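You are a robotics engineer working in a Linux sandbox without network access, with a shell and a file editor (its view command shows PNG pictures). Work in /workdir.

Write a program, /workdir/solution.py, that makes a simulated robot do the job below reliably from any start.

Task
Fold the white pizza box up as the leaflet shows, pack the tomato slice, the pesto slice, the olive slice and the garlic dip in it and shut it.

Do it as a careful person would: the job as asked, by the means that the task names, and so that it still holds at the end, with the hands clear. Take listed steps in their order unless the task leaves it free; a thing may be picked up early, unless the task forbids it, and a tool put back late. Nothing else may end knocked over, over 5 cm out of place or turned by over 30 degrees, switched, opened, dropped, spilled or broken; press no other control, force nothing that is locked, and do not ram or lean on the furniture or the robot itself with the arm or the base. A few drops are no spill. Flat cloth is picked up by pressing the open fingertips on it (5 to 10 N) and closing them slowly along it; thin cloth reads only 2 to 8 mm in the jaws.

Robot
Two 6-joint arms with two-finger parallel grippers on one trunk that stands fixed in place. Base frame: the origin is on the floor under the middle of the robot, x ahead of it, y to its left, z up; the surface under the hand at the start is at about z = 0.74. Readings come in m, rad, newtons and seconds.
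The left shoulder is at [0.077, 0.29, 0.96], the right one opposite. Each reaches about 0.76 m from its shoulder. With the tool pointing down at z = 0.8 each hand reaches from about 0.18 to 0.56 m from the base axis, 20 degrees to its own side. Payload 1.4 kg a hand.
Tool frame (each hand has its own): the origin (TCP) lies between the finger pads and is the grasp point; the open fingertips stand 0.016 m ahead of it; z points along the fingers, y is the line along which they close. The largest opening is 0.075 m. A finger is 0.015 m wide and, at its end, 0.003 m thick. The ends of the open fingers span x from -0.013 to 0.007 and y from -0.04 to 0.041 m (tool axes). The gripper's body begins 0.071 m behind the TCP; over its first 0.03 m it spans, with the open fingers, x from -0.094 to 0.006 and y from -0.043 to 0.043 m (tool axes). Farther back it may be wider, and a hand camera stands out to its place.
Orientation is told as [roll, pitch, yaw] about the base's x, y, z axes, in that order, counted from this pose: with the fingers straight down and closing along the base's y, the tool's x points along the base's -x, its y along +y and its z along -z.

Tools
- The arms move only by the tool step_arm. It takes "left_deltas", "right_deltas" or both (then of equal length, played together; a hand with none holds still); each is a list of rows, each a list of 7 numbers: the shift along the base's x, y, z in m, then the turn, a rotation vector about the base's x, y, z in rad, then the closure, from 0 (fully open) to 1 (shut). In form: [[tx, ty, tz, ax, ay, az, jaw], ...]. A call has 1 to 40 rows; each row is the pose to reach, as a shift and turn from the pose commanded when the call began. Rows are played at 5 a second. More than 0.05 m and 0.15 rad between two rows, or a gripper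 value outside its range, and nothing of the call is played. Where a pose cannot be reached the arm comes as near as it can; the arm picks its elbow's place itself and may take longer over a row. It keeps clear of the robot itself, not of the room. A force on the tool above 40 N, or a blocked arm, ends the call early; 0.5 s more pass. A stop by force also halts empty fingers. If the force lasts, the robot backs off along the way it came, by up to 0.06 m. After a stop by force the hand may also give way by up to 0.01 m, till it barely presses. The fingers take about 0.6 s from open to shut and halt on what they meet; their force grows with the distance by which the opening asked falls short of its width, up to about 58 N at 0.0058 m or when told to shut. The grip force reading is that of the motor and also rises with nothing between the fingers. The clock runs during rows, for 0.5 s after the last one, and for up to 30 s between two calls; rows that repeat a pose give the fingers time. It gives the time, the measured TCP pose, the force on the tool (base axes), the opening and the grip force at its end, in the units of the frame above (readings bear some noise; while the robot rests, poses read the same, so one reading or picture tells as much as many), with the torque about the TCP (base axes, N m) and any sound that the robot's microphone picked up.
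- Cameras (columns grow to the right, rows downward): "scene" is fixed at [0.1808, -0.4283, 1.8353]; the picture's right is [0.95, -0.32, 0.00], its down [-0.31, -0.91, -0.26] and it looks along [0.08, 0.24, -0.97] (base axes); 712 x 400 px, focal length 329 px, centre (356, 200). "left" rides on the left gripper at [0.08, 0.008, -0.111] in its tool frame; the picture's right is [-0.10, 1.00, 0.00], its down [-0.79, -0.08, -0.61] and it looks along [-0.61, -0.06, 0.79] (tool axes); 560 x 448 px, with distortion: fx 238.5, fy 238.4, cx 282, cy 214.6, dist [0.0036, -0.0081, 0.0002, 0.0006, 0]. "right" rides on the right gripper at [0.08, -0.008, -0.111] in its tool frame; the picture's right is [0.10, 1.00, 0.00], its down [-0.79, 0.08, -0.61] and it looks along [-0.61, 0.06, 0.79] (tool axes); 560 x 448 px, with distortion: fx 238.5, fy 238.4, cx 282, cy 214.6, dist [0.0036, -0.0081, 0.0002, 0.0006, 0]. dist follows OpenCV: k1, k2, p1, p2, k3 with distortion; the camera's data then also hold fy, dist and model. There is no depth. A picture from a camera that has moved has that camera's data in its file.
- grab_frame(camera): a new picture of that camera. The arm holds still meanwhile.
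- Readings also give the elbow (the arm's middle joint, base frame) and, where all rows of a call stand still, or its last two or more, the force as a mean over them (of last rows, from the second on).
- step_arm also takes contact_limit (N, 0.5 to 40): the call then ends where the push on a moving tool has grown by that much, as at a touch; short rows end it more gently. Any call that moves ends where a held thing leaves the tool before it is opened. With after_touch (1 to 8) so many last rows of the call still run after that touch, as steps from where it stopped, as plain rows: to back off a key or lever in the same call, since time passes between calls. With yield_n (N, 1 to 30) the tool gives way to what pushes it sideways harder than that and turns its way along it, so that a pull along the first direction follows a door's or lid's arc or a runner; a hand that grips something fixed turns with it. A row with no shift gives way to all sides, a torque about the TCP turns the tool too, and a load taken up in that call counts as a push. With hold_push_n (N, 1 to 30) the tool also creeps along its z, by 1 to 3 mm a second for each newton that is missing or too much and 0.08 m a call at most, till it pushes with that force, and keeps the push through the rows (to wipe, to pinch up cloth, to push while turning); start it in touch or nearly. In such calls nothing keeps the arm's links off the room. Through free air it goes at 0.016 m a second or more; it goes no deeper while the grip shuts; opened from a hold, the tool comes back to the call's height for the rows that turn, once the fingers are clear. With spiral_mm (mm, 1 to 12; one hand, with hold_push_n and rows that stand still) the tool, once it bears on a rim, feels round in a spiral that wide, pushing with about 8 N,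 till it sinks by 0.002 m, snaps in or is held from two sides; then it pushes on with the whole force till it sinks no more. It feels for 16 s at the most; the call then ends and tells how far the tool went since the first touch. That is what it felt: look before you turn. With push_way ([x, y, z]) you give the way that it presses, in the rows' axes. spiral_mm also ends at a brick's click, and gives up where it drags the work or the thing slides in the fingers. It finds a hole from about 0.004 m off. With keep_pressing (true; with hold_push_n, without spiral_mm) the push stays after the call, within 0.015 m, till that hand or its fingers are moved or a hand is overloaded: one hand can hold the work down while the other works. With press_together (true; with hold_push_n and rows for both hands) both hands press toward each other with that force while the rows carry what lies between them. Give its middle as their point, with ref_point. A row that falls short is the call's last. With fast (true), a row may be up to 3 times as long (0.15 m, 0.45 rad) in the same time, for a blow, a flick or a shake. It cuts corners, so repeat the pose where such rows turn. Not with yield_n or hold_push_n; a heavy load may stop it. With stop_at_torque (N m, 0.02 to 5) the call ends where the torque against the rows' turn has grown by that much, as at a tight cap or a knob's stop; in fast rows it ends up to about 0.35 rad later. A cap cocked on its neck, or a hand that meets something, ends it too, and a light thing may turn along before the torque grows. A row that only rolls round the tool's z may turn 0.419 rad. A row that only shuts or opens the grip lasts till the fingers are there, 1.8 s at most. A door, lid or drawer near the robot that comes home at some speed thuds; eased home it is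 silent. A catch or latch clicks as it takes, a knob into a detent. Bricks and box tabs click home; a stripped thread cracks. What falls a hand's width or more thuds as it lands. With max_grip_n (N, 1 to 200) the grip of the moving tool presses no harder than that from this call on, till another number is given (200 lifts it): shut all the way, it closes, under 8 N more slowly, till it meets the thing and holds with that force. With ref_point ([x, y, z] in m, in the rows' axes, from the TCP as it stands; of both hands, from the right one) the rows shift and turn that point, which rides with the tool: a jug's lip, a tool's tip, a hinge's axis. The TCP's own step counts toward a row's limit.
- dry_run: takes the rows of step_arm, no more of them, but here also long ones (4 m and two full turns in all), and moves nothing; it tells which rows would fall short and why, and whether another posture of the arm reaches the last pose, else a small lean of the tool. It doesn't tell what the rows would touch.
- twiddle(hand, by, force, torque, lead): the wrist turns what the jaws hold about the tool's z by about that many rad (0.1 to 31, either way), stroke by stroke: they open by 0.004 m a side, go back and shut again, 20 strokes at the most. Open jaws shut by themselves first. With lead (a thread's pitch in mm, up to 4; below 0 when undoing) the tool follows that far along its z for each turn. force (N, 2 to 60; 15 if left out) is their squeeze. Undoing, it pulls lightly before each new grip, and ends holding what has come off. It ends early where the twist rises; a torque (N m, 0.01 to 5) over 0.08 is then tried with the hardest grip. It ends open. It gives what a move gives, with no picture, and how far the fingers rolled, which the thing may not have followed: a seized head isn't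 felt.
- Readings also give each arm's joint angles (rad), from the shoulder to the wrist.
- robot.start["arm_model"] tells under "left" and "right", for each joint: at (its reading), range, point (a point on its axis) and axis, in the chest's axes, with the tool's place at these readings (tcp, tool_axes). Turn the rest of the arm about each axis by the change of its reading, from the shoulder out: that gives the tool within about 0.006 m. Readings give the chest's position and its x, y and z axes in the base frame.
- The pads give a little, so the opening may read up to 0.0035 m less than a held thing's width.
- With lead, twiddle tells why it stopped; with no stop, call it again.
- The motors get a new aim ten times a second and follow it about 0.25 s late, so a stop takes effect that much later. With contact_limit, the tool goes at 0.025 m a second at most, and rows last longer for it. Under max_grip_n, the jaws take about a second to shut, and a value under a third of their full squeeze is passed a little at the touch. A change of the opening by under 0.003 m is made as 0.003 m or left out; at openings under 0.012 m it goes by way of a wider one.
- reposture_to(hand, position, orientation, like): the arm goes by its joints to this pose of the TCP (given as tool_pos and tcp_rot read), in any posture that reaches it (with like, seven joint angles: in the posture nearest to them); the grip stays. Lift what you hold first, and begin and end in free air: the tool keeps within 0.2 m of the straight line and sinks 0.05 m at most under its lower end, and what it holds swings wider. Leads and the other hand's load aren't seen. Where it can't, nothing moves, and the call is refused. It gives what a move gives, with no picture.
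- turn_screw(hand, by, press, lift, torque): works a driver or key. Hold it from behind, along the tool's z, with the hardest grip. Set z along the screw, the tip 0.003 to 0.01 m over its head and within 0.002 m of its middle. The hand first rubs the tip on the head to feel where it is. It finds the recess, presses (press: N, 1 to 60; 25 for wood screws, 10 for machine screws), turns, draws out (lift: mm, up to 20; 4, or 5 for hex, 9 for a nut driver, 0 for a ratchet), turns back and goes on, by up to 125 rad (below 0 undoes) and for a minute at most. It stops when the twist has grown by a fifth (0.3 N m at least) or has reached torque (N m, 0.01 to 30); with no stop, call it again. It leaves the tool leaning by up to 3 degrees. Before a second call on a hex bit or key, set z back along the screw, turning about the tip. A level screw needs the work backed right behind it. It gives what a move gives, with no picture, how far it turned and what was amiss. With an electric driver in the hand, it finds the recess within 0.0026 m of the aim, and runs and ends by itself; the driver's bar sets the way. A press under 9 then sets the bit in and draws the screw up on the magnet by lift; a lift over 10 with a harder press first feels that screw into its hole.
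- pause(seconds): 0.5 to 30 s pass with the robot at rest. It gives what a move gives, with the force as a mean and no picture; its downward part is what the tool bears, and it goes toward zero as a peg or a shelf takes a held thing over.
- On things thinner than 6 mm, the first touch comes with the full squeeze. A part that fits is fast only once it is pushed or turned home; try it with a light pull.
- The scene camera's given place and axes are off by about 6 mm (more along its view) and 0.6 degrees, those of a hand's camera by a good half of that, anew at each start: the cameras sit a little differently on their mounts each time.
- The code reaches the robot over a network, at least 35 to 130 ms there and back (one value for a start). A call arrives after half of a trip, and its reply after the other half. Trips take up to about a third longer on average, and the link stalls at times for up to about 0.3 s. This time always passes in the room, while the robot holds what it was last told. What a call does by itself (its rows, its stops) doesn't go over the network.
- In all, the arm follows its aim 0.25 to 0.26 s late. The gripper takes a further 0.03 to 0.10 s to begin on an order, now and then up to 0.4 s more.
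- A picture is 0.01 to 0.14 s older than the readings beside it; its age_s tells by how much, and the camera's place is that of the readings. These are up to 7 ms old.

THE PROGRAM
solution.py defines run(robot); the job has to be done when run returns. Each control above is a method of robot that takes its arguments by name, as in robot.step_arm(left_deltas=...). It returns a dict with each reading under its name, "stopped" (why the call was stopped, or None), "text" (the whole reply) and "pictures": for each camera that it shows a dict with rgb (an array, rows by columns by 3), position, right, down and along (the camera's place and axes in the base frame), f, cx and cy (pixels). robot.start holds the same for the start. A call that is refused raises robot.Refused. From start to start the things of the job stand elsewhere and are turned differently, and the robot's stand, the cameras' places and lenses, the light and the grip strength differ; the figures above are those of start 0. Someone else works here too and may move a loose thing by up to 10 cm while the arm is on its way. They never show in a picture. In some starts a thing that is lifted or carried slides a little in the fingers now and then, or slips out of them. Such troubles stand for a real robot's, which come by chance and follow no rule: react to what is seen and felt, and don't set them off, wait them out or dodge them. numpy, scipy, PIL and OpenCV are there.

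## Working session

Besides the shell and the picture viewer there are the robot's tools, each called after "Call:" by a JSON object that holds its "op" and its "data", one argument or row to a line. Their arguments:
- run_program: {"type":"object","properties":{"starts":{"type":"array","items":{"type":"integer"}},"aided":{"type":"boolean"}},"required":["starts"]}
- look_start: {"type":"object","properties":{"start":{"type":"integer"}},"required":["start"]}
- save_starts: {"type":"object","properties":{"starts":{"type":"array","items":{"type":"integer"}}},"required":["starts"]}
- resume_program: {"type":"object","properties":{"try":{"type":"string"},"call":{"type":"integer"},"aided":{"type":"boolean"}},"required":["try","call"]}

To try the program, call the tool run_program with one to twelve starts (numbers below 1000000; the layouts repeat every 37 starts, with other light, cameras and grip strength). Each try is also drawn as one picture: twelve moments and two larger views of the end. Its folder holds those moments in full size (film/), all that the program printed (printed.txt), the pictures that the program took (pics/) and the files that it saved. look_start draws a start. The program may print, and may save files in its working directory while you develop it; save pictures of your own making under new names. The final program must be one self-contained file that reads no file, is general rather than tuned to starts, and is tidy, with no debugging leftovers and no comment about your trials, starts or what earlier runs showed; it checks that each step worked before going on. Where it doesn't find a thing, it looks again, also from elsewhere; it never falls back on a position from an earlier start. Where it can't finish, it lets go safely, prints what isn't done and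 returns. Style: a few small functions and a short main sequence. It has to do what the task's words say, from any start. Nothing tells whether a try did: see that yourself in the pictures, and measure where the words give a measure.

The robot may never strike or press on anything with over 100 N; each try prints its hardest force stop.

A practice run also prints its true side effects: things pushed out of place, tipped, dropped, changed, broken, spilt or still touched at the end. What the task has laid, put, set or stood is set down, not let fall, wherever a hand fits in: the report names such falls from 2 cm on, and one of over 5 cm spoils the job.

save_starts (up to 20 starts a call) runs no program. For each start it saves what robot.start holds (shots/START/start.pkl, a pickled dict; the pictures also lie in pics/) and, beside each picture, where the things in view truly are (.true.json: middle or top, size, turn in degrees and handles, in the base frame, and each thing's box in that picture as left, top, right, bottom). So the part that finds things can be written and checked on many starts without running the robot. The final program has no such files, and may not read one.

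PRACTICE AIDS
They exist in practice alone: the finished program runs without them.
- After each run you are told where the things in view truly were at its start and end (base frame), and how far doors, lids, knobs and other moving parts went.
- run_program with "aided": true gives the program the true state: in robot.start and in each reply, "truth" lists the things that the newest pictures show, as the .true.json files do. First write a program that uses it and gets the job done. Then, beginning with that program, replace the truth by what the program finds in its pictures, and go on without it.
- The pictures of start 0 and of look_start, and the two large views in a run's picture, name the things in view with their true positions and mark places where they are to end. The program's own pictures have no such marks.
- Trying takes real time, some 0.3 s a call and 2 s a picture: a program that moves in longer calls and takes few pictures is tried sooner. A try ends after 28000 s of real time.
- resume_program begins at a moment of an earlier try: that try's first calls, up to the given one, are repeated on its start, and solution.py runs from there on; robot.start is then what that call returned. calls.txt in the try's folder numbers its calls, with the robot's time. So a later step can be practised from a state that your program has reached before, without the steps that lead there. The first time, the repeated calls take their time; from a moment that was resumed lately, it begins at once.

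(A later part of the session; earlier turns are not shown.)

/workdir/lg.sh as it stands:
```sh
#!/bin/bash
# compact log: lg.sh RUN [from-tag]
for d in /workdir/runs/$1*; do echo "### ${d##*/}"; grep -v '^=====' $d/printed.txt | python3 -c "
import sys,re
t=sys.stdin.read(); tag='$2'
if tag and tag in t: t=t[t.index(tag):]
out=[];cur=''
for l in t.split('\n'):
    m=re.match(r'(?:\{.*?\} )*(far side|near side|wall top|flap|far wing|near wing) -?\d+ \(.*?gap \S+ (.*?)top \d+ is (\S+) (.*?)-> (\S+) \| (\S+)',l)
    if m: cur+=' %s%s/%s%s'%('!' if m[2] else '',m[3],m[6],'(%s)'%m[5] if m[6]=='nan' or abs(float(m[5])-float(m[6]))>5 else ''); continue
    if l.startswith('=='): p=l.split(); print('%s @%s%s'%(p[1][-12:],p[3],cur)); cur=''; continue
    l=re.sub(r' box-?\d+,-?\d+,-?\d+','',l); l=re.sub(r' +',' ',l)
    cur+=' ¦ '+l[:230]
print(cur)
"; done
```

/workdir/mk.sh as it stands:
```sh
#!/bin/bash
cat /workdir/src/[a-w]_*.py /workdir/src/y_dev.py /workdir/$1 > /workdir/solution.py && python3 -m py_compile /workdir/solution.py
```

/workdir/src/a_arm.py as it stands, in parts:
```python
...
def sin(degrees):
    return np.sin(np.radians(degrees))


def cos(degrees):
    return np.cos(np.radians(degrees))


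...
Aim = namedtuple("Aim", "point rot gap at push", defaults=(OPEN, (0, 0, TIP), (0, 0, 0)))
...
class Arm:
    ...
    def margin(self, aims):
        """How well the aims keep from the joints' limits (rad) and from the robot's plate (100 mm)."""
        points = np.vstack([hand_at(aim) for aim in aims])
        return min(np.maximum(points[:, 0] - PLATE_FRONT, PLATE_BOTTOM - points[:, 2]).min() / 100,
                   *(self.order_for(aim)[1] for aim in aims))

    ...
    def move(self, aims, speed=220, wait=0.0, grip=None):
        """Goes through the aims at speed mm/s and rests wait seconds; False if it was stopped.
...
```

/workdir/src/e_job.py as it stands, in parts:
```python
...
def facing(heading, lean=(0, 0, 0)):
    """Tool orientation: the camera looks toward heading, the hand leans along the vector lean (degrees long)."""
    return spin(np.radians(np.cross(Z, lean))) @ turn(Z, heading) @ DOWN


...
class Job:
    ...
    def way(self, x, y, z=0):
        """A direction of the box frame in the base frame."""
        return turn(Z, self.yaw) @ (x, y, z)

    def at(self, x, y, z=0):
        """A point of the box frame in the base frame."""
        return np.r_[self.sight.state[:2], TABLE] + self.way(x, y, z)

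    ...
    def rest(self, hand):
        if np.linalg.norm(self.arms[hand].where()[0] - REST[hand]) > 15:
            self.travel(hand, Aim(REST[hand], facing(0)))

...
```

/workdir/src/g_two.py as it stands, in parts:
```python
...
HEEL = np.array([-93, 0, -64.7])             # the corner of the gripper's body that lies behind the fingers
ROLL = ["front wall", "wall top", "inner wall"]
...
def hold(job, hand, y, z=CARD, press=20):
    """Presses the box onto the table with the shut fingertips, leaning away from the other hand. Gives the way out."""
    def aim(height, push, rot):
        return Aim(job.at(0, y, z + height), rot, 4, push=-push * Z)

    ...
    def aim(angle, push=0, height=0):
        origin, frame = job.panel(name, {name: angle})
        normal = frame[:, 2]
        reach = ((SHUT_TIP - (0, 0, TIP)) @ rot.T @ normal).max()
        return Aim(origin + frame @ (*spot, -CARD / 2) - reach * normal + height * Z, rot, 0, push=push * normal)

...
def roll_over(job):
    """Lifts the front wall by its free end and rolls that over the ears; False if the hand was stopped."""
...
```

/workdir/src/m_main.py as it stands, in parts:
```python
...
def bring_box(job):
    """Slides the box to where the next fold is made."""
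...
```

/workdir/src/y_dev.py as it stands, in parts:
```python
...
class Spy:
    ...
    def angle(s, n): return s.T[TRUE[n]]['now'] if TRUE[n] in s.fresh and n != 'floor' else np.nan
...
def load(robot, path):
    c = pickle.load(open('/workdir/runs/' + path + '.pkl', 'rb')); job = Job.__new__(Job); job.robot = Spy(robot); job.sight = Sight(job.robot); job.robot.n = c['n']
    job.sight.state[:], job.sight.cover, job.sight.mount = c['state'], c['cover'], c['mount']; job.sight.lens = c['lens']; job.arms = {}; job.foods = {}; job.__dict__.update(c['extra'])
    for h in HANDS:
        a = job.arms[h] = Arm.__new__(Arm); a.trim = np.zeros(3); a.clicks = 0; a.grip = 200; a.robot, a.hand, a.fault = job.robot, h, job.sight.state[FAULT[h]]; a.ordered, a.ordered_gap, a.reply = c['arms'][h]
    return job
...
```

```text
===================================================================================================================================================================================================================================================================================================================================================================================================================================================================================================================================================================================================================================================================================================================================================================================================================================================================================================================================================================================================================================================================================================================================================================================================================================================================================================================================================================================================================================================================================================================================================================================================================================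================================================================================================================================================================================================================================================================================================================================================================================================================================================================================================================================================================================================================================================================================================================================================================================================================================================================================================================================================================

start 19: the program ran to its end; ended at 1844 s after 718 calls; force stops 1, the hardest at 40 N; side effects: none; picture: runs/067_start19/film.png
truly, at the start (base frame, m): white pizza box middle [0.459, -0.08, 0.741], turned 156.0 degrees; tomato slice middle [0.55, 0.249, 0.749], turned 10.0 degrees; white pizza box inside top [0.458, -0.081, 0.743], turned 156.0 degrees; pesto slice middle [0.442, 0.277, 0.749], turned 25.0 degrees; olive slice middle [0.696, 0.218, 0.749], turned -58.0 degrees; garlic dip middle [0.402, 0.161, 0.751], turned 90.0 degrees; white pizza box right side middle [0.351, -0.031, 0.741], turned to 0.0 degrees (shut 90.0, open 0.0); white pizza box right back ear middle [0.301, -0.143, 0.741], turned to 0.0 degrees (shut 90.0, open 0.0); white pizza box back wall middle [0.409, -0.192, 0.741], turned to -0.0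 degrees (shut 90.0, open 0.0); white pizza box right front ear middle [0.402, 0.081, 0.741], turned to -0.0 degrees (shut 90.0, open 0.0); white pizza box right lid wing middle [0.26, -0.259, 0.741], turned to 0.0 degrees (shut 90.0, open 0.0); white pizza box front wall middle [0.51, 0.033, 0.741], turned to -0.0 degrees (shut 90.0, open 0.0); white pizza box lid middle [0.36, -0.3, 0.741], turned to 0.0 degrees (shut 90.0, open 0.0); white pizza box wall top middle [0.522, 0.06, 0.741], turned to -0.0 degrees (shut 90.0, open 0.0); white pizza box left side middle [0.567, -0.128, 0.741], turned to 0.0 degrees (shut 90.0, open 0.0); white pizza box left back ear middle [0.517, -0.24, 0.741], turned to 0.0 degrees (shut 90.0, open 0.0)
truly, at the end (base frame, m): white pizza box middle [0.382, -0.095, 0.741], turned -179.0 degrees; tomato slice middle [0.55, 0.249, 0.749], turned 10.0 degrees; white pizza box inside top [0.382, -0.096, 0.743], turned -179.0 degrees; pesto slice middle [0.468, 0.249, 0.749], turned 10.0 degrees; olive slice middle [0.31, 0.251, 0.749], turned -168.0 degrees; garlic dip middle [0.384, -0.164, 0.754], turned 44.0 degrees; white pizza box lid flap middle [0.39, -0.408, 0.846], turned to 80.4 degrees (shut 90.0, open 0.0); white pizza box right lid wing middle [0.298, -0.325, 0.813], turned to 81.8 degrees (shut 90.0, open 0.0); white pizza box wall top middle [0.379, -0.001, 0.795], turned to 86.0 degrees (shut 90.0, open 0.0); white pizza box left side middle [0.473, -0.092, 0.768], turned to 89.5 degrees (shut 90.0, open 0.0); white pizza box front wall middle [0.379, 0.002, 0.768], turned to 89.5 degrees (shut 90.0, open 0.0); white pizza box inner wall middle [0.379, -0.005, 0.769], turned to 93.2 degrees (shut 90.0, open 0.0); white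 pizza box lid middle [0.388, -0.327, 0.793], turned to -1.8 degrees (shut 90.0, open 0.0); white pizza box left back ear middle [0.446, -0.187, 0.768], turned to 87.8 degrees (shut 90.0, open 0.0); white pizza box left lid wing middle [0.477, -0.32, 0.813], turned to 83.0 degrees (shut 90.0, open 0.0); white pizza box right back ear middle [0.321, -0.191, 0.769], turned to 87.0 degrees (shut 90.0, open 0.0)
truly, parts that move: white pizza box right side turns from 90 (shut) to 0 (open) degrees: 0 at the start, 0 to 143.2 on the way, 89 at the end; white pizza box right back ear turns from 90 (shut) to 0 (open) degrees: 0 at the start, -15.2 to 146.7 on the way, 87 at the end; white pizza box back wall turns from 90 (shut) to 0 (open) degrees: -0 at the start, -0.3 to 21.9 on the way, 21.8 at the end; white pizza box right front ear turns from 90 (shut) to 0 (open) degrees: -0 at the start, -14.9 to 146.6 on the way, 89.6 at the end; white pizza box right lid wing turns from 90 (shut) to 0 (open) degrees: 0 at the start, 0 to 138.4 on the way, 81.8 at the end; white pizza box front wall turns from 90 (shut) to 0 (open) degrees: -0 at the start, -0.1 to 90.5 on the way, 89.5 at the end; white pizza box lid turns from 90 (shut) to 0 (open) degrees: 0 at the start, -1.8 to 13.2 on the way, -1.8 at the end; white pizza box wall top turns from 90 (shut) to 0 (open) degrees: -0 at the start, -0.1 to 87.9 on the way, 86 at the end
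================================================================================================================================================================================================================================================================================================================================================================================================================================================================================================================================================================================================================================================================================================================================================================================================================================================================================================================================================================================================================================================================================================================================================================================================================================================================================================================================================================================================================================================================================================================================================================================================================================================================================================================================================================================================================================================================================================================================================================================================================================================================================================================================================================================================================================================================================================================================================================================================================================================================================================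===================================================================================================
```

```bash
cd /workdir; for s in 0 2 14; do ./lg.sh 067_start$s/ ; done | cut -c1-1800; ./lg.sh 067_start19 | cut -c1-1500
```

```text
### calls.txt
 ¦ 
### film
 ¦ 
### film.png
 ¦ 
### fit_004.pkl
 ¦ 
### fit_008.pkl
 ¦ 
### fit_010.pkl
 ¦ 
### fit_014.pkl
 ¦ 
### fit_016.pkl
 ¦ 
### fit_018.pkl
 ¦ 
### fit_021.pkl
 ¦ 
### fit_023.pkl
 ¦ 
### fit_025.pkl
 ¦ 
### fit_027.pkl
 ¦ 
### fit_029.pkl
 ¦ 
### pics
 ¦ 
### printed.txt
 ¦ 
### solution.py
 ¦ 
### calls.txt
 ¦ 
### film
 ¦ 
### film.png
 ¦ 
### fit_004.pkl
 ¦ 
### fit_008.pkl
 ¦ 
### fit_010.pkl
 ¦ 
### fit_013.pkl
 ¦ 
### fit_016.pkl
 ¦ 
### fit_018.pkl
 ¦ 
### fit_020.pkl
 ¦ 
### fit_023.pkl
 ¦ 
### fit_025.pkl
 ¦ 
### fit_027.pkl
 ¦ 
### fit_029.pkl
 ¦ 
### fit_031.pkl
 ¦ 
### fit_033.pkl
 ¦ 
### pics
 ¦ 
### printed.txt
 ¦ 
### solution.py
 ¦ 
### calls.txt
 ¦ 
### film
 ¦ 
### film.png
 ¦ 
### fit_004.pkl
 ¦ 
### fit_009.pkl
 ¦ 
### fit_012.pkl
 ¦ 
### fit_014.pkl
 ¦ 
### fit_017.pkl
 ¦ 
### fit_019.pkl
 ¦ 
### fit_021.pkl
 ¦ 
### fit_025.pkl
 ¦ 
### fit_027.pkl
 ¦ 
### fit_029.pkl
 ¦ 
### fit_031.pkl
 ¦ 
### fit_033.pkl
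 ¦ 
### fit_035.pkl
 ¦ 
### pics
 ¦ 
### printed.txt
 ¦ 
### solution.py
 ¦ 
### 067_start19
clear @65 ¦ oli 0.21 moved [2.9 1.7] err [0. 4.4] oli 0.14 moved [-2.2 0.2] err [-2.1 4.6] (42, -15, 0) gap 43/4 ¦ pes 0.12 moved [-1.6 2.2] err [-0.8 2.7] pes 0.12 moved [-0.6 0.9] err [-1.5 3.6] (15, 0, 0) gap 44/3 ¦ gar 0.43 moved [0.3 1.4] err [-0.6 3.2] gar 0.28 moved [0.2 0.2] err [-0.4 3.5] (15, 0, 0) gap 50/3
creasefarsid @147 ¦ drag [-51. -74.2 0. ] level -1.0 [ 429.8 -127.6 -25.2] | g75/0 F-1,-2,0  ¦ drag [-19.8 -22.4 0. ] level -0.6 [ 420.2 -142.7 -25.5] | g75/0 F-1,0,-1  38/15 !23/23 67/35 ¦ far side 37 (0, -1, 0) lev -0.3 gap 64/68 [! 128 23 (right hand): LEFT] top 150 is 116 seek right 35/253 -> 279/333 [-25.1 10.1 2.7] ¦ -> 70 | 69 g75/0 F-2,0,0  145/86
creasenearsi @197 40/16 59/31 94/53 143/85
creasewallto @245 ¦ shifted [388.8 -95.8 1.9] | g75/0 F1,-1,0  18/4 18/8 15/20
front_earfar @260 ¦ far front ear miss [ 6.1 -1.4 2.4] | 149 90 g0/31 F0,1,1  ¦ -> 88 | 88 86 g75/0 F1,0,1 
ront_earnear @275 ¦ near front ear miss [-3.5 0.4 0.7] | 147 89 g0/38 F0,0,-1  ¦ -> 87 | 87 85 g73/0 F2,2,-1 
roll_front @302 ¦ hold -0.0 22 13 clicks 0 | 89 72 101 g13/10 F4,1,23  ¦  24 15 clicks 0 | 89 71 102 g13/15 F4,0,25  ¦  26 14 clicks 0 | 90 71 104 g12/13 F4,-1,28  ¦ [! 293 heard: click, click] 24 17 clicks 2 | 90 84 96 g9/26 F2,-1,23  ¦ -> [89, 88, 92] | 90 87 93 g75/0 F0,-1,0 
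ld_back_ears @325 ¦ hold 1.7 far back ear miss [6.1 0.1 0.9] | 148 89 g0/42 F0,-1,0  ¦ near back ear miss [-5.8 0. 0.3] | 147 89 g0/38 F1,-1,-1  ¦ -> [88, 88] | 88 87 g75/0 F1,1,0 
creaseflap @376 46/19 85/47 130/75 137/81
creasefarwin @454 16/16 !34/34 115/66 129/76 135/80 140/83
creasenearwi @503 ¦ shifted [382.8 -90.5 2.5] | g75/0 F2,0,0  50/21 86/44 138/82
raise_lid @520 ¦ hold 1.9 up [ 0.7 -19.2 8.3] | nan 13 47 g2/55 F2,-1,3  ¦ -> 21 -1 | 21 -2 80 g74/0 F0,0,-1 
 ¦ gar 0.36 moved [-1. -0.5] err [-1. 2.5] gar 0.34 moved [ 0.3 -0. ] err [-0.7 2.5] (30, 0, 0) gap 50/6 ¦  in box -0.33 pull [-112.9 -7.5] true [ 0 -69 14 43 0] ¦ MISHAP the garlic dip is not to be seen | g74/0 F0,0,0  ¦ slid [-19.1 67.3 0. ] [-123. -9.9 47. ] | g12/0 F-2,-1,0  ¦ MISHAP the garlic dip is not to be seen | g73/0 F0,-1,0  ¦ shifted [385.3 -89. 2.3] | g75/0 F-1,0,0  ¦ gar -0.27 moved [ 2.8 54.4] err [118.8 66.4] MISHAP the garlic dip is not to be seen | g75/0 F0,-1,1  ¦ gar -0.29 moved [-78.6 64. ] err [ 40.2 130.3] MISHAP the garlic dip is not to be seen ¦ grep: /workdir/runs/067_start0/calls.txt/printed.txt: Not a directory
grep: /workdir/runs/067_start0/film/printed.txt: No such file or directory
grep: /workdir/runs/067_start0/film.png/printed.txt: Not a directory
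grep: /workdir/runs/067_start0/fit_004.pkl/printed.txt: Not a directory
grep: /workdir/runs/067_start0/fit_008.pkl/printed.txt: Not a directory
grep: /workdir/runs/067_start0/fit_010.pkl/printed.txt: Not a directory
grep: /workdir/runs/067_start0/fit_014.pkl/printed.txt: Not a directory
grep: /workdir/runs/067_start0/fit_016.pkl/printed.txt: Not a directory
grep: /workdir/runs/067_start0/fit_018.pkl/printed.txt: Not a directory
grep: /workdir/runs/067_start0/fit_021.pkl/printed.txt: Not a directory
grep: /workdir/runs/067_start0/fit_023.pkl/printed.txt: Not a directory
grep: /workdir/runs/067_start0/fit_025.pkl/printed.txt: Not a directory
grep: /workdir/runs/067_start0/fit_027.pkl/printed.txt: Not a directory
grep: /workdir/runs/067_start0/fit_029.pkl/printed.txt: Not a directory
grep: /workdir/runs/067_start0/pics/printed.txt: No such file or directory
grep: /workdir/runs/067_start0/printed.txt/printed.txt: Not a directory
grep: /workdir/runs/067_start0/solution.py/printed.txt: Not a directory
grep: /workdir/runs/067_start2/calls.txt/printed.txt: Not a directory
grep: /workdir/runs/067_start2/film/printed.txt: No such file or directory
grep: /workdir/runs/067_start2/film.png/printed.txt: Not a directory
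grep: /workdir/runs/067_start2/fit_004.pkl/printed.txt: Not a directory
grep: /workdir/runs/067_start2/fit_008.pkl/printed.txt: Not a directory
grep: /workdir/runs/067_start2/fit_010.pkl/printed.txt: Not a directory
grep: /workdir/runs/067_start2/fit_013.pkl/printed.txt: Not a directory
grep: /workdir/runs/067_start2/fit_016.pkl/printed.txt: Not a directory
grep: /workdir/runs/067_start2/fit_018.pkl/printed.txt: Not a directory
grep: /workdir/runs/067_start2/fit_020.pkl/printed.txt: Not a directory
grep: /workdir/runs/067_start2/fit_023.pkl/printed.txt: Not a directory
grep: /workdir/runs/067_start2/fit_025.pkl/printed.txt: Not a directory
grep: /workdir/runs/067_start2/fit_027.pkl/printed.txt: Not a directory
grep: /workdir/runs/067_start2/fit_029.pkl/printed.txt: Not a directory
grep: /workdir/runs/067_start2/fit_031.pkl/printed.txt: Not a directory
grep: /workdir/runs/067_start2/fit_033.pkl/printed.txt: Not a directory
grep: /workdir/runs/067_start2/pics/printed.txt: No such file or directory
grep: /workdir/runs/067_start2/printed.txt/printed.txt: Not a directory
grep: /workdir/runs/067_start2/solution.py/printed.txt: Not a directory
grep: /workdir/runs/067_start14/calls.txt/printed.txt: Not a directory
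grep: /workdir/runs/067_start14/film/printed.txt: No such file or directory
grep: /workdir/runs/067_start14/film.png/printed.txt: Not a directory
grep: /workdir/runs/067_start14/fit_004.pkl/printed.txt: Not a directory
grep: /workdir/runs/067_start14/fit_009.pkl/printed.txt: Not a directory
grep: /workdir/runs/067_start14/fit_012.pkl/printed.txt: Not a directory
grep: /workdir/runs/067_start14/fit_014.pkl/printed.txt: Not a directory
grep: /workdir/runs/067_start14/fit_017.pkl/printed.txt: Not a directory
grep: /workdir/runs/067_start14/fit_019.pkl/printed.txt: Not a directory
grep: /workdir/runs/067_start14/fit_021.pkl/printed.txt: Not a directory
grep: /workdir/runs/067_start14/fit_025.pkl/printed.txt: Not a directory
grep: /workdir/runs/067_start14/fit_027.pkl/printed.txt: Not a directory
grep: /workdir/runs/067_start14/fit_029.pkl/printed.txt: Not a directory
grep: /workdir/runs/067_start14/fit_031.pkl/printed.txt: Not a directory
grep: /workdir/runs/067_start14/fit_033.pkl/printed.txt: Not a directory
grep: /workdir/runs/067_start14/fit_035.pkl/printed.txt: Not a directory
grep: /workdir/runs/067_start14/pics/printed.txt: No such file or directory
grep: /workdir/runs/067_start14/printed.txt/printed.txt: Not a directory
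grep: /workdir/runs/067_start14/solution.py/printed.txt: Not a directory
```

```bash
cd /workdir; sed -i 's#for d in /workdir/runs/$1\*; do#for d in $(eval ls -d /workdir/runs/$1); do#' lg.sh; ./lg.sh '067_start{0,2}' | cut -c1-1200;  ./lg.sh 067_start14 | cut -c1-2000; ./lg.sh '067_start{1,3,5,12}' | cut -c1-1150
```

```text
### 067_start0
 ¦ Not finished: the pesto slice is not to be seen ¦ 
### 067_start2
 ¦ tom 0.11 moved [0.2 0.3] err [-10.1 -2.7] tom 0.10 moved [-0.4 0. ] err [-10.5 -2.7] (-15, -15, 0) gap 42/5 ¦ Not finished: the left arm does not reach [544. 267. 821.] ¦ 
### 067_start14
 ¦ tom 0.11 moved [-0.2 -2.8] err [2.8 3.8] tom 0.12 moved [-0.4 0.1] err [2.5 3.9] (15, 0, 0) gap 44/3 ¦ gar 0.46 moved [-0.1 1.3] err [6.5 6.3] gar 0.27 moved [-0.7 -0.5] err [5.8 5.7] (15, 0, 0) gap 50/6 ¦ pes 0.07 moved [-3.5 1.4] err [ 6.1 11.1] pes -0.05 moved [0.2 1.8] err [ 6.2 12.8] pes 0.08 moved [-2.8 -1.1] err [6.4 9.6] pes -0.03 moved [-0.1 1.8] err [ 6.4 11.4] pes 0.07 moved [-5.7 1.6] err [ 4.1 11.4] pes -0.04 moved [2.6 ¦ 
### 067_start1
clear @59 ¦ oli 0.21 moved [0.2 0.2] err [1.6 5.9] oli 0.18 moved [-0.3 -0.5] err [1.3 5.4] (15, 0, 0) gap 42/5 ¦ tom 0.12 moved [-1.4 0.1] err [1.6 2.1] tom 0.11 moved [1. 1.] err [2.6 3.2] (-15, 0, 0) gap 44/3
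creasefarsid @158 ¦ drag [ 4.2 -83.6 0. ] level -0.1 [ 389.7 -124.2 -16.1] | g75/0 F2,0,0  1/1 41/15 62/33 97/55 135/78 138/82 147/88
creasenearsi @230 ¦ drag [ 36.7 -32.3 0. ] level -0.9 [ 378.2 -138.2 -15.2] | g75/0 F1,1,1  41/15 !22/22 65/34 ¦ near side 36 (0, 1, 0) lev -0.6 gap 63/68 [! 211 21 (right hand): LEFT] top 149 is 116 seek right 107/339 -> 240/319 [ 17.6 -12.6 -4.3] ¦ -> 70 | 68 g75/0 F1,1,0  142/84
creasewallto @277 ¦ shifted [388.4 -94.3 2.3] | g74/0 F1,0,0  21/3 22/5 28/11(19)
front_earfar @291 ¦ far front ear miss [ 5.7 -1.7 1.6] | 153 90 g0/44 F-1,1,1  ¦ -> 91 | 91 88 g75/0 F-2,0,1 
ront_earnear @306 ¦ near front ear miss [-3.8 0.5 -0.5] | 148 90 g0/44 F0,1,1  ¦ -> 88 | 88 85 g73/0 F-1,0,0 
 ¦ hold -0.7 22 13 clicks 0 | 89 86 78 g17/15 F10,1,21  ¦  24 15 clicks 0 | 89 86 79 g17/15 F6,2,23  ¦  26 14 clicks 0 | 89 85 80 g17/15 F5,3,25  ¦  24 17 clicks 0 | 89 85 80 g17/15 F4,3,23  ¦  28 15 clicks 0 | 89 85 81 g17/14 F4,3,27  ¦  28 12 clicks 0 | 89 84 81 g17/14 F1,4,28  ¦  26 20 clicks 0 | 89 84 82 g16/21 F7,0,24  ¦  29 14 clicks 0 | 89 83 83 g16/12 F1,2,28  ¦  29 17 clicks 0 | 89 82 84 g16/16 F6,0,28  ¦ {see 341 r 210/351 [6. 6.9 1.4] wall top 52-20 inner wall 49+21} -> [53, 32, 70] | 50 52 49 g75/0 F-2,-2,0  ¦ MISHAP the front wall's tabs do not lock | g75/0 F-2,-2,0  ¦ {see 346 r 342/522 [6.5 6.6 1.6] wall top 52-18 inner wall 49+20} {see 348 r 109/132 [6.6 6.7 1.5] wall top 52-17 inner wall 49+18} hold -0.2 {see 353 l 145/234 [6.7 6.7 1.5] wall top 52-14 inner wall 49+16} 22 13 clicks 0 | 40 56 ¦  24 15 clicks 0 | 39 56 68 g50/16 F-2,6,25  ¦  26 14 clicks 0 | 39 57 68 g50/16 F-3,7,26  ¦  24 17 clicks 0 | 39 57 68 g50/16 F-1,8,26  ¦  28 15 clicks 0 | 39 57 68 g50/16 F3,6,28  ¦  28 12 clicks 0 | 39 56 69 g50/12 F-2,8,28  ¦  26 20 clicks 0 | 39 56 69 g50/21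 F-1,8,27  ¦  29 14 clicks 0 | 38 57 68 g51/13 F4,6,28  ¦  29 17 c
### 067_start12
clear @87 ¦ oli 0.19 moved [ 1.7 -0.7] err [-2.1 3.9] oli 0.15 moved [ 0.4 -0.4] err [-1.7 3.6] (15, 0, 0) gap 41/6 ¦ gar 0.44 moved [ 5.6 -3.3] err [-1.4 0.6] gar 0.44 moved [-0.4 0.2] err [-1.8 0.8] (15, 0, 0) gap 50/5 ¦ pes 0.04 moved [ -7.7 -71.7] err [-3. 3.] pes 0.08 moved [-1.4 1.6] err [-4.5 4.6] pes 0.07 moved [0.1 0.3] err [-4.3 4.9] (15, 0, 0) gap 44/3 ¦ tom 0.10 moved [-3.2 0.6] err [-4.6 4.1] tom 0.10 moved [ 0.2 -0.1] err [-4.4 4. ] (15, 0, 0) gap 42/4
creasefarsid @162 ¦ drag [-77.3 0. 0. ] level -0.7 [ 440.8 -159.1 -4.4] | g75/0 F0,-1,1  ¦ drag [-30.8 0. 0. ] level -1.1 [ 424.7 -157.8 -3.7] | g75/0 F0,0,0  13/13 27/27 82/45 140/83
creasenearsi @225 40/15 27/26 !37/37 138/81 ¦ near side 82 (0, -1, -20) lev -1.8 gap 56/59 [! 219 19 (right hand): LEFT] top 155 is 122 seek right 60/311 -> 216/342 [22.8 -1.9 -2.2] ¦ -> 83 | 83 g75/0 F-3,1,0 
creasewallto @261 ¦ shifted [389.2 -95.5 2.3] | g75/0 F1,1,0  19/4 20/15
front_earfar @275 ¦ far front ear miss [ 5.4 -0.5 2. ] | 152 90 g0/41 F0,2,0  ¦ -> 90 | 90 83 g73/0 F-4,-1,0 
ront_earnear @290 ¦ near front ear miss [-4.6 1.1 -0.1] | 147 89 g0/42 F0,1,1  ¦ -> 87 | 87 83 g75/0 F1,1,0 
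 ¦ hold -0.2 22 13 clicks 0 | 90 56 118 g12/8 F3,-2,24  ¦  24 15 clicks 0 | 90 70 104 g12/14 F3,0,23  ¦  26 14 clicks 0 | 89 74 97 g14/10 F3,-1,26  ¦  24 17 clicks 0 | 89 72 100 g13/16 F0,1,24  ¦  28 15 clicks 0 | 89 71 102 g12/13 F4,-2,28  ¦  28 12 clicks 0 | 89 71 103 g12/12 F0,2,28  ¦  26 20 clicks 0 | 90 71 104 g12/17 F4,-1,26  ¦  29 14 clicks 0 | 89 72 101 g12/13 F4,-2,28  ¦  29 17 clicks 0 | 90 71 104 g12/17 F1,1,28  ¦ {see 325 r 158/299 [-6. 3.4 0.3] front wall 52+11} -> [62, 36, 63] | 52 43 68 g75/0 F-1,-2,0  ¦ MISHAP the front wall's tabs do not lock | g75/0 F-1,-2,0  ¦ {see 332 r 135/181 [-5.7 1.3 0.6] front wall 52+10} hold 0.3 {see 337 l 121/235 [-5.3 1.4 0.5] inner wall 68-10} [! 340 5 (left hand): the force on the tool passed its limit at 46 N ] [! 341 4 (left hand): the force on the tool pa ¦  24 15 clicks 0 | 89 68 95 g20/12 F-3,-7,29  ¦  26 14 clicks 0 | 89 75 90 g20/12 F-4,-5,30  ¦  24 17 clicks 0 | 89 79 89 g18/14 F-3,-6,30  ¦  28 15 clicks 0 | 89 80 88 g17/15 F-2,-5,32  ¦  28 12 clicks 0 | 89 80 88 g17/14 F-2,-5,33  ¦  26 20 clicks 0 | 89 79 89 g17/16 F0,-4,31  ¦  29 14 clicks 0 | 89 79 90 g16/17 F-1,-4,33  ¦  29
### 067_start3
clear @65 ¦ pes 0.14 moved [ 1.9 -3.3] err [ 1.9 -4.3] pes 0.13 moved [-0.5 -1.4] err [ 1.4 -5.6] (15, 0, 0) gap 43/4 ¦ oli 0.18 moved [-2.4 -0.5] err [-0.1 -2.8] oli 0.17 moved [-0. -0.2] err [-0.2 -3. ] (15, 0, 0) gap 44/3 ¦ tom 0.12 moved [-0.6 -2. ] err [ 1.7 -4. ] tom 0.13 moved [-0.3 -0.5] err [ 1.4 -4.5] (15, 0, 0) gap 43/4
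creasefarsid @130 42/15 !27/27 !38/38 139/82 148/88
creasenearsi @229 ¦ drag [40.5 0. 0. ] level -1.2 [ 379. -166.6 -6.3] | g75/0 F-1,0,-1  38/15 63/33 !63/36(68) 15/15 64/29 !42/41 139/82
creasewallto @263 ¦ shifted [386. -91.3 1.9] | g75/0 F2,0,0  15/7 13/21
front_earfar @277 ¦ far front ear miss [ 7.7 -3.6 1.2] | 152 90 g0/34 F-2,2,1  ¦ -> 91 | 90 88 g74/0 F-1,-1,1 
ront_earnear @292 ¦ near front ear miss [-4.3 -2. -0.9] | 152 90 g0/35 F0,1,1  ¦ -> 90 | 90 82 g73/0 F1,1,0 
 ¦ hold -0.2 22 13 clicks 0 | 90 70 107 g11/9 F-2,2,24  ¦  24 15 clicks 0 | 89 73 100 g14/11 F1,1,24  ¦  26 14 clicks 0 | 89 72 101 g13/8 F4,-2,27  ¦  24 17 clicks 0 | 89 71 103 g12/17 F3,-1,25  ¦  28 15 clicks 0 | 90 70 104 g12/12 F0,0,27  ¦  28 12 clicks 0 | 89 71 102 g12/13 F1,0,28  ¦  26 20 clicks 0 | 90 70 104 g12/17 F0,0,28  ¦  29 14 clicks 0 | 90 70 104 g12/13 F2,0,28  ¦  29 17 clicks 0 | 90 71 104 g12/19 F-1,2,28  ¦ -> [57, 35, 70] | 52 42 70 g75/0 F-1,-1,-1  ¦ MISHAP the front wall's tabs do not lock | g75/0 F-1,-1,-1  ¦ hold 0.2 [! 342 5 (left hand): the force on the tool passed its limit at 44 N ] [! 343 3 (left hand): the force on the tool passed its limit at 44 N ] 22 13 clicks 0 | 82 13 101 g37/8 F1,0,8  ¦  24 15 clicks 0 | 85 13 102 g37/12 F11,-1,32  ¦  26 14 clicks 0 | 88 13 102 g37/11 F9,-2,33  ¦  24 17 clicks 0 | 89 14 102 g36/14 F6,-4,31  ¦  28 15 clicks 0 | 90 16 102 g36/13 F2,-4,33  ¦  28 12 clicks 0 | 91 21 99 g36/11 F2,-5,33  ¦  26 20 clicks 0 | 91 21 103 g32/18 F4,-6,33  ¦  29 14 clicks 0 | 87 28 113 g27/12 F-4,-8,34  ¦  29 17 clicks 0 | 88 31 114 g26/14 F-3,-7,34  ¦ -> [56, 24, 64] | 52 22 70 g75/0 F-2,-2,0 
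### 067_start5
clear @50 ¦ gar 0.19 moved [ 3.3 -1.2] err [ 6. -2.8] gar 0.10 moved [-0.2 -0.3] err [ 5.9 -3.1] (15, 0, 0) gap 50/4
creasefarsid @127 ¦ drag [ -74.2 -102. 0. ] level 0.8 [ 430.8 -120.5 -8.3] | g75/0 F-2,0,-1  ¦ drag [-20.8 -29.5 0. ] level -0.2 [ 421.8 -138.8 -8.5] | g75/0 F0,1,-1  41/15 62/32 94/53 143/84
creasenearsi @182 ¦ [! 134 3 (right hand): the force on the tool passed its limit at 40 N ] near side -0 (0, 1, 0) lev -0.7 gap 69/68 top 40 is 14 -> 14 | 14 g74/0 F0,1,0  60/31 97/54 144/85
creasewallto @220 ¦ shifted [391.6 -93.2 1.6] | g73/0 F2,0,0  16/6 15/20
front_earfar @236 ¦ far front ear miss [ 5.6 -2.5 0.3] | 152 90 g0/40 F0,0,1  ¦ -> 90 | 90 84 g74/0 F-2,-1,-1 
ront_earnear @251 ¦ near front ear miss [-5.5 1.6 0.3] | 152 89 g0/37 F0,2,0  ¦ -> 90 | 90 85 g75/0 F0,0,0 
 ¦ shifted [394. -94.6 1.1] | g75/0 F2,1,1  ¦ hold -0.2 22 13 clicks 0 | 89 71 103 g12/14 F5,0,24  ¦  24 15 clicks 0 | 90 70 105 g12/11 F3,0,24  ¦  26 14 clicks 0 | 90 70 104 g12/13 F1,-1,26  ¦  24 17 clicks 0 | 90 70 106 g11/18 F-1,0,25  ¦  28 15 clicks 0 | 90 70 108 g10/16 F0,0,28  ¦  28 12 clicks 0 | 90 70 109 g10/11 F4,-1,27  ¦  26 20 clicks 0 | 90 70 108 g10/17 F1,0,29  ¦  29 14 clicks 0 | 90 70 108 g10/13 F4,-1,29  ¦  29 17 clicks 0 | 90 70 108 g10/18 F4,0,28  ¦ -> [57, 40, 66] | 52 40 71 g75/0 F0,-1,0  ¦ MISHAP the front wall's tabs do not lock | g75/0 F0,-1,0  ¦ hold 0.6 [! 311 5 (left hand): the force on the tool passed its limit at 45 N ] [! 312 4 (left hand): the force on the tool passed its limit at 45 N ] 22 13 clicks 0 | 84 12 111 g30/9 F3,-1,8  ¦  24 15 clicks 0 | 88 44 110 g23/15 F-1,-7,31  ¦  26 14 clicks 0 | 89 45 110 g22/11 F-1,-7,32  ¦  24 17 clicks 0 | 89 46 110 g22/16 F-1,-7,31  ¦  28 15 clicks 0 | 89 48 111 g21/13 F-3,-5,35  ¦  28 12 clicks 0 | 89 54 107 g20/10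 F-4,-5,34  ¦  26 20 clicks 0 | 89 56 106 g20/16 F-3,-5,34  ¦  29 14 clicks 0 | 89 62 105 g18/14 F-3,-3,35  ¦  29 17 clicks 0 | 89 66 101 g18/14 F-2,-5,
```

```bash
cd /workdir; for r in 052 053 054 055 056 057 058 059 060; do echo "# $r"; grep -v '^=====' runs/${r}_*/printed.txt | grep -i -B1 'click' | cut -c1-170 | grep -v 'clicks 0' | head -5; done; grep -v '^=====' runs/067_start1/printed.txt | grep -A12 'front_earnear' | head -3 | cut -c1-200
```

```text
--
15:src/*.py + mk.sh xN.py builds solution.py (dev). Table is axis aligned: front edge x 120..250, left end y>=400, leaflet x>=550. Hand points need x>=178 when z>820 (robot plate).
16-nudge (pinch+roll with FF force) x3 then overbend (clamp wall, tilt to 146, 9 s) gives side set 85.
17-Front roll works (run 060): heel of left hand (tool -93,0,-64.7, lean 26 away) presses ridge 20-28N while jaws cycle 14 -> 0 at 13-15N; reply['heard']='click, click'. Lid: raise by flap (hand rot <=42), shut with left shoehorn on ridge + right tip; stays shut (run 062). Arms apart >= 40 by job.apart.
# 052
# 053
# 054
# 055
# 056
gap 10 heel [63.  90.7 62.4] | 90.0 69.4 110.6 nan gap 9/14 F1,1,15 box368,-106,2 
   ! 312 stopped in row 4 (left hand): the force on the tool passed its limit at 47 N  heard: click, click
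# 057
# 058
# 059
push 26 gap 11.5 | 90.3 67.9 105.1 gap 17/0 F2,-1,7 box376,-105,0 
   ! 298  heard: click, click
push 20 gap 0 | 89.6 80.2 100.1 gap 9/8 F3,1,25 box376,-105,0 
{'heard': 'click, click'}
# 060
grip 11 | 89.5 71.5 101.7 gap 13/8 F0,1,22 box376,-105,0 
   ! 298  heard: click, click
== fold_front_earnear call 306 t 781
hold -0.7   22 13 clicks 0 | 89 86 78 g17/15 F10,1,21 box380,-102,1 
  24 15 clicks 0 | 89 86 79 g17/15 F6,2,23 box380,-103,1 
```

```bash
cd /workdir; cat > x2.py <<'E'
import glob
def begin(robot, tag):
    for f in sorted(glob.glob('/workdir/runs/%s.pkl' % tag)):
        c = pickle.load(open(f, 'rb'))
        last = max((a[2] for a in c['arms'].values()), key=lambda r: r['time'])
        if abs(last['time'] - robot.start['time']) < 3 and np.allclose(last['right_tool_pos'], robot.start['right_tool_pos'], atol=0.004):
            return load(robot, f[len('/workdir/runs/'):-4])
def tab(job, text):
    s = job.robot; w, t, i = [s.angle(n) for n in ROLL]; arm = job.arms['left']
    y = 96.5 + 53 * cos(w) + 7 * cos(w + t) + 54 * cos(w + t + i); z = 1.5 + 53 * sin(w) + 7 * sin(w + t) + 54 * sin(w + t + i)
    print('%s: %.0f %.0f Y%.1f z%.1f g%.1f/%.0f F%d,%d,%d' % (text, w, t, y, z, arm.gap, arm.reply['left_grip_force'], *np.round(arm.force)))
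def run(robot):
    job = begin(robot, '067_start*/ck_fold_front_earnear'); arm = job.arms['left']
    bring_box(job); job.rest("left"); leave = hold(job, "right", -40, press=24); roll_over(job); tab(job, 'rolled')
    def heel(push, gap, height=0):
        aims = [Aim(job.at(55, 92.5, 58 + height), facing(job.yaw, job.way(lean, 0)), gap, HEEL, -push * Z) for lean in range(26, 18, -1)]
        return max(aims, key=lambda aim: min(arm.margin([aim._replace(push=-29 * Z), aim._replace(push=0 * Z)]), 0.03))
    def step(push, gap, grip=None, wait=1.0, height=0):
        if arm.clicks < 2:
            arm.move([heel(push, gap, height)], speed=40, wait=wait, grip=grip); tab(job, 'P%d g%d G%s' % (push, gap, grip))
    step(0, 0, 25, height=5); step(5, 0, 25); step(5, 14); step(24, 14)
    for g in (16, 20, 24, 28, 32, 38, 46): step(24, 0, g)
    for g in (20, 10, 4): step(28, 0, g)
    step(32, 0, 4); step(36, 0, 4)
    for p in (20, 14, 8, 3): step(p, 0, 2)
    print('=' * 2600)
E
./mk.sh x2.py
```

```text
(no output)
```

Call:
{"op": "resume_program", "data": {
  "try": "067_start12",
  "call": 290,
  "aided": true
}}

```text
start 12: the program ran to its end; ended at 826 s after 22 calls; force stops 0; side effects: slice box is still touched; slice box front is still touched; slice box inner is still touched; slice box roll is still touched; picture: runs/068_start12/film.png
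truly, at the start (base frame, m): white pizza box middle [0.491, -0.165, 0.741], turned 173.0 degrees; tomato slice middle [0.349, 0.11, 0.749], turned 122.0 degrees; white pizza box inside top [0.491, -0.167, 0.743], turned 173.0 degrees; pesto slice middle [0.313, 0.307, 0.749], turned 21.0 degrees; olive slice middle [0.508, 0.21, 0.749], turned 3.0 degrees; garlic dip middle [0.507, 0.345, 0.751], turned 65.0 degrees; white pizza box right side middle [0.374, -0.152, 0.741], turned to 0.0 degrees (shut 90.0, open 0.0); white pizza box right front ear middle [0.388, -0.03, 0.741], turned to -0.0 degrees (shut 90.0, open 0.0); white pizza box right back ear middle [0.36, -0.274, 0.741], turned to 0.0 degrees (shut 90.0, open 0.0); white pizza box front wall middle [0.506, -0.043, 0.741], turned to -0.0 degrees (shut 90.0, open 0.0); white pizza box wall top middle [0.509, -0.013, 0.741], turned to -0.0 degrees (shut 90.0, open 0.0); white pizza box inner wall middle [0.512, 0.016, 0.741], turned to -0.0 degrees (shut 90.0, open 0.0); white pizza box back wall middle [0.477, -0.288, 0.741], turned to -0.0 degrees (shut 90.0, open 0.0); white pizza box right lid wing middle [0.356, -0.396, 0.741], turned to 0.0 degrees (shut 90.0, open 0.0); white pizza box left side middle [0.609, -0.179, 0.741], turned to 0.0 degrees (shut 90.0, open 0.0); white pizza box left front ear middle [0.623, -0.057, 0.741], turned to -0.0 degrees (shut 90.0, open 0.0)
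truly, at the end (base frame, m): white pizza box middle [0.395, -0.101, 0.741], turned -178.0 degrees; tomato slice middle [0.392, 0.248, 0.749], turned 12.0 degrees; white pizza box inside top [0.395, -0.103, 0.743], turned -178.0 degrees; pesto slice middle [0.314, 0.248, 0.749], turned 10.0 degrees; olive slice middle [0.55, 0.247, 0.749], turned 12.0 degrees; garlic dip middle [0.472, 0.25, 0.751], turned 47.0 degrees; white pizza box right front ear middle [0.33, -0.01, 0.769], turned to 89.6 degrees (shut 90.0, open 0.0); white pizza box inner wall middle [0.393, -0.011, 0.769], turned to 100.1 degrees (shut 90.0, open 0.0); white pizza box front wall middle [0.392, -0.005, 0.768], turned to 89.6 degrees (shut 90.0, open 0.0); white pizza box wall top middle [0.393, -0.008, 0.795], turned to 80.3 degrees (shut 90.0, open 0.0); white pizza box back wall middle [0.399, -0.225, 0.741], turned to 0.1 degrees (shut 90.0, open 0.0); white pizza box right side middle [0.303, -0.104, 0.768], turned to 88.7 degrees (shut 90.0, open 0.0); white pizza box left side middle [0.487, -0.099, 0.768], turned to 88.7 degrees (shut 90.0, open 0.0); white pizza box left front ear middle [0.455, -0.006, 0.769], turned to 89.6 degrees (shut 90.0, open 0.0); white pizza box right back ear middle [0.307, -0.227, 0.768], turned to 0.7 degrees (shut 90.0, open 0.0); white pizza box left back ear middle [0.491, -0.221, 0.768], turned to 0.0 degrees (shut 90.0, open 0.0)
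truly, parts that move: white pizza box right side turns from 90 (shut) to 0 (open) degrees: 0 at the start, 0 to 137.5 on the way, 88.7 at the end; white pizza box right front ear turns from 90 (shut) to 0 (open) degrees: -0 at the start, -4.3 to 146.7 on the way, 89.6 at the end; white pizza box right back ear turns from 90 (shut) to 0 (open) degrees: 0 at the start, -4.4 to 0.8 on the way, 0.7 at the end; white pizza box front wall turns from 90 (shut) to 0 (open) degrees: -0 at the start, -0.1 to 90.5 on the way, 89.6 at the end; white pizza box wall top turns from 90 (shut) to 0 (open) degrees: -0 at the start, -0.1 to 80.3 on the way, 80.3 at the end; white pizza box inner wall turns from 90 (shut) to 0 (open) degrees: -0 at the start, -0.1 to 122.6 on the way, 100.1 at the end; white pizza box back wall turns from 90 (shut) to 0 (open) degrees: -0 at the start, -0.2 to 0.2 on the way, 0.1 at the end; white pizza box right lid wing turns from 90 (shut) to 0 (open) degrees: 0 at the start, 0 to 0.1 on the way, 0.1 at the end
==========================================================================================================================================================================================================================================================================================================================================================================================================================================================================================================================================================================================================================================================================================================================================================================================================================================================================================================================================================================================================================================================================================================================================================================================================================================================================================================================================================================================================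=========================================================================================================================================================================================================================================================================================================================================================================================================================================================================================================================================================================================================================================================================================================================================================================================================================================================================================================================================================================================================================================================================================================================================================================================
```

Call:
{"op": "resume_program", "data": {
  "try": "067_start1",
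  "call": 306,
  "aided": true
}}

```text
start 1: the program ran to its end; ended at 843 s after 29 calls; force stops 1, the hardest at 40 N; side effects: slice box is still touched; slice box front is still touched; slice box inner is still touched; picture: runs/069_start1/film.png
truly, at the start (base frame, m): white pizza box middle [0.375, -0.07, 0.741], turned 166.0 degrees; tomato slice middle [0.257, 0.181, 0.749], turned 94.0 degrees; white pizza box inside top [0.375, -0.072, 0.743], turned 166.0 degrees; pesto slice middle [0.425, 0.394, 0.749], turned -91.0 degrees; olive slice middle [0.442, 0.195, 0.749], turned 54.0 degrees; garlic dip middle [0.54, 0.325, 0.751], turned 80.0 degrees; white pizza box right side middle [0.261, -0.041, 0.741], turned to 0.0 degrees (shut 90.0, open 0.0); white pizza box right front ear middle [0.291, 0.078, 0.741], turned to -0.0 degrees (shut 90.0, open 0.0); white pizza box front wall middle [0.406, 0.05, 0.741], turned to -0.0 degrees (shut 90.0, open 0.0); white pizza box wall top middle [0.413, 0.079, 0.741], turned to -0.0 degrees (shut 90.0, open 0.0); white pizza box right back ear middle [0.231, -0.16, 0.741], turned to 0.0 degrees (shut 90.0, open 0.0); white pizza box inner wall middle [0.42, 0.107, 0.741], turned to -0.0 degrees (shut 90.0, open 0.0); white pizza box back wall middle [0.345, -0.19, 0.741], turned to -0.0 degrees (shut 90.0, open 0.0); white pizza box left side middle [0.49, -0.099, 0.741], turned to 0.0 degrees (shut 90.0, open 0.0); white pizza box left front ear middle [0.52, 0.02, 0.741], turned to -0.0 degrees (shut 90.0, open 0.0); white pizza box right lid wing middle [0.211, -0.281, 0.741], turned to 0.0 degrees (shut 90.0, open 0.0)
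truly, at the end (base frame, m): white pizza box middle [0.379, -0.102, 0.741], turned -179.0 degrees; tomato slice middle [0.31, 0.249, 0.749], turned 11.0 degrees; white pizza box inside top [0.379, -0.104, 0.743], turned -179.0 degrees; pesto slice middle [0.425, 0.394, 0.749], turned -91.0 degrees; olive slice middle [0.387, 0.247, 0.749], turned 11.0 degrees; garlic dip middle [0.54, 0.325, 0.751], turned 80.0 degrees; white pizza box right front ear middle [0.314, -0.011, 0.768], turned to 89.5 degrees (shut 90.0, open 0.0); white pizza box inner wall middle [0.377, -0.02, 0.77], turned to 73.0 degrees (shut 90.0, open 0.0); white pizza box front wall middle [0.377, -0.005, 0.768], turned to 88.8 degrees (shut 90.0, open 0.0); white pizza box wall top middle [0.377, -0.008, 0.795], turned to 89.7 degrees (shut 90.0, open 0.0); white pizza box back wall middle [0.382, -0.226, 0.741], turned to 0.1 degrees (shut 90.0, open 0.0); white pizza box right side middle [0.287, -0.105, 0.768], turned to 89.7 degrees (shut 90.0, open 0.0); white pizza box left side middle [0.471, -0.1, 0.768], turned to 89.9 degrees (shut 90.0, open 0.0); white pizza box left front ear middle [0.439, -0.007, 0.768], turned to 89.5 degrees (shut 90.0, open 0.0); white pizza box right back ear middle [0.288, -0.227, 0.768], turned to -5.1 degrees (shut 90.0, open 0.0); white pizza box left back ear middle [0.478, -0.222, 0.768], turned to -8.1 degrees (shut 90.0, open 0.0)
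truly, parts that move: white pizza box right side turns from 90 (shut) to 0 (open) degrees: 0 at the start, 0 to 142.4 on the way, 89.7 at the end; white pizza box right front ear turns from 90 (shut) to 0 (open) degrees: -0 at the start, -17.2 to 148.3 on the way, 89.5 at the end; white pizza box front wall turns from 90 (shut) to 0 (open) degrees: -0 at the start, -0.1 to 88.9 on the way, 88.8 at the end; white pizza box wall top turns from 90 (shut) to 0 (open) degrees: -0 at the start, -0.2 to 96.1 on the way, 89.7 at the end; white pizza box right back ear turns from 90 (shut) to 0 (open) degrees: 0 at the start, -17.2 to 0.3 on the way, -5.1 at the end; white pizza box inner wall turns from 90 (shut) to 0 (open) degrees: -0 at the start, -0.2 to 73 on the way, 73 at the end; white pizza box back wall turns from 90 (shut) to 0 (open) degrees: -0 at the start, -0.3 to 0.2 on the way, 0.1 at the end; white pizza box left side turns from 90 (shut) to 0 (open) degrees: 0 at the start, 0 to 147.4 on the way, 89.9 at the end
===============================================================================================================================================================================================================================================================================================================================================================================================================================================================================================================================================================================================================================================================================================================================================================================================================================================================================================================================================================================================================================================================================================================================================================================================================================================================================================================================================================================================================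====================================================================================================================================================================================================================================================================================================================================================================================================================================================================================================================================================================================================================================================================================================================================================================================================================================================================================================================================================================================================================================================================================================================================================================================
```

```bash
cd /workdir; grep -hv '^=====' runs/06[89]*/printed.txt | cut -c1-200; ls -ld --time-style=full-iso runs/06[89]*/{solution.py,printed.txt}
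```

```text
hold -0.3 rolled: 89 38 Y63.3 z15.0 g23.2/21 F9,1,11
P0 g0 G25: 90 51 Y84.7 z5.2 g10.3/21 F5,-1,5
P5 g0 G25: 90 58 Y89.5 z4.2 g8.7/25 F8,2,14
P5 g14 GNone: 90 52 Y80.2 z6.0 g14.4/5 F2,1,8
P24 g14 GNone: 89 74 Y82.0 z3.3 g14.4/4 F1,-1,24
P24 g0 G16: 89 74 Y82.1 z3.2 g13.7/13 F2,0,23
P24 g0 G20: 89 73 Y82.2 z3.2 g13.3/16 F1,1,24
P24 g0 G24: 89 73 Y82.5 z3.2 g13.3/24 F1,1,24
P24 g0 G28: 89 73 Y82.7 z3.2 g12.9/26 F0,1,25
P24 g0 G32: 89 72 Y83.1 z3.2 g12.5/31 F0,1,25
P24 g0 G38: 89 72 Y83.4 z3.2 g12.5/30 F1,0,25
P24 g0 G46: 90 71 Y90.0 z2.8 g9.1/41 F4,-3,25
P28 g0 G20: 90 71 Y89.9 z2.8 g9.1/23 F2,0,27
[! 312  heard: click, click] P28 g0 G10: 90 80 Y90.0 z1.7 g9.5/13 F0,0,27
hold -0.5 rolled: 89 96 Y71.3 z3.4 g18.2/22 F1,6,5
P0 g0 G25: 89 96 Y71.4 z3.4 g18.2/22 F1,3,1
P5 g0 G25: 89 95 Y71.5 z3.4 g17.8/21 F5,2,11
P5 g14 GNone: 89 95 Y71.5 z3.5 g17.8/21 F4,1,10
P24 g14 GNone: 89 95 Y71.7 z3.4 g17.8/21 F12,3,25
P24 g0 G16: 89 95 Y71.7 z3.4 g18.2/18 F13,4,24
P24 g0 G20: 89 94 Y71.8 z3.4 g18.2/19 F14,3,24
P24 g0 G24: 89 94 Y71.9 z3.4 g18.2/22 F14,2,24
P24 g0 G28: 89 94 Y72.1 z3.4 g17.8/27 F13,2,24
P24 g0 G32: 89 93 Y72.5 z3.4 g17.5/33 F13,3,24
P24 g0 G38: 89 92 Y72.7 z3.4 g17.5/31 F14,3,24
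P24 g0 G46: 89 91 Y73.3 z3.4 g17.1/46 F11,5,23
P28 g0 G20: 89 90 Y73.5 z3.4 g17.5/23 F13,3,26
P28 g0 G10: 89 90 Y73.5 z3.4 g17.8/11 F11,2,26
P28 g0 G4: 89 90 Y73.6 z3.4 g18.2/8 F8,4,26
P32 g0 G4: 89 90 Y73.6 z3.4 g18.2/7 F8,3,27
P36 g0 G4: 89 90 Y73.6 z3.4 g18.2/8 F9,3,30
P20 g0 G2: 89 90 Y73.6 z3.4 g18.5/6 F7,2,21
P14 g0 G2: 89 90 Y73.5 z3.4 g18.9/6 F1,2,14
P8 g0 G2: 89 90 Y73.5 z3.4 g19.2/6 F2,2,8
P3 g0 G2: 89 90 Y73.5 z3.5 g19.2/6 F5,-1,3
-rw-r--r-- 1 agent agent  3279 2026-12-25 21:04:35.281955448 +0000 runs/068_start12/printed.txt
-rw-r--r-- 1 agent agent 85670 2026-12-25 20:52:29.798250189 +0000 runs/068_start12/solution.py
-rw-r--r-- 1 agent agent  3567 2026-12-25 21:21:36.569911818 +0000 runs/069_start1/printed.txt
-rw-r--r-- 1 agent agent 85670 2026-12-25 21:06:15.674808056 +0000 runs/069_start1/solution.py
```

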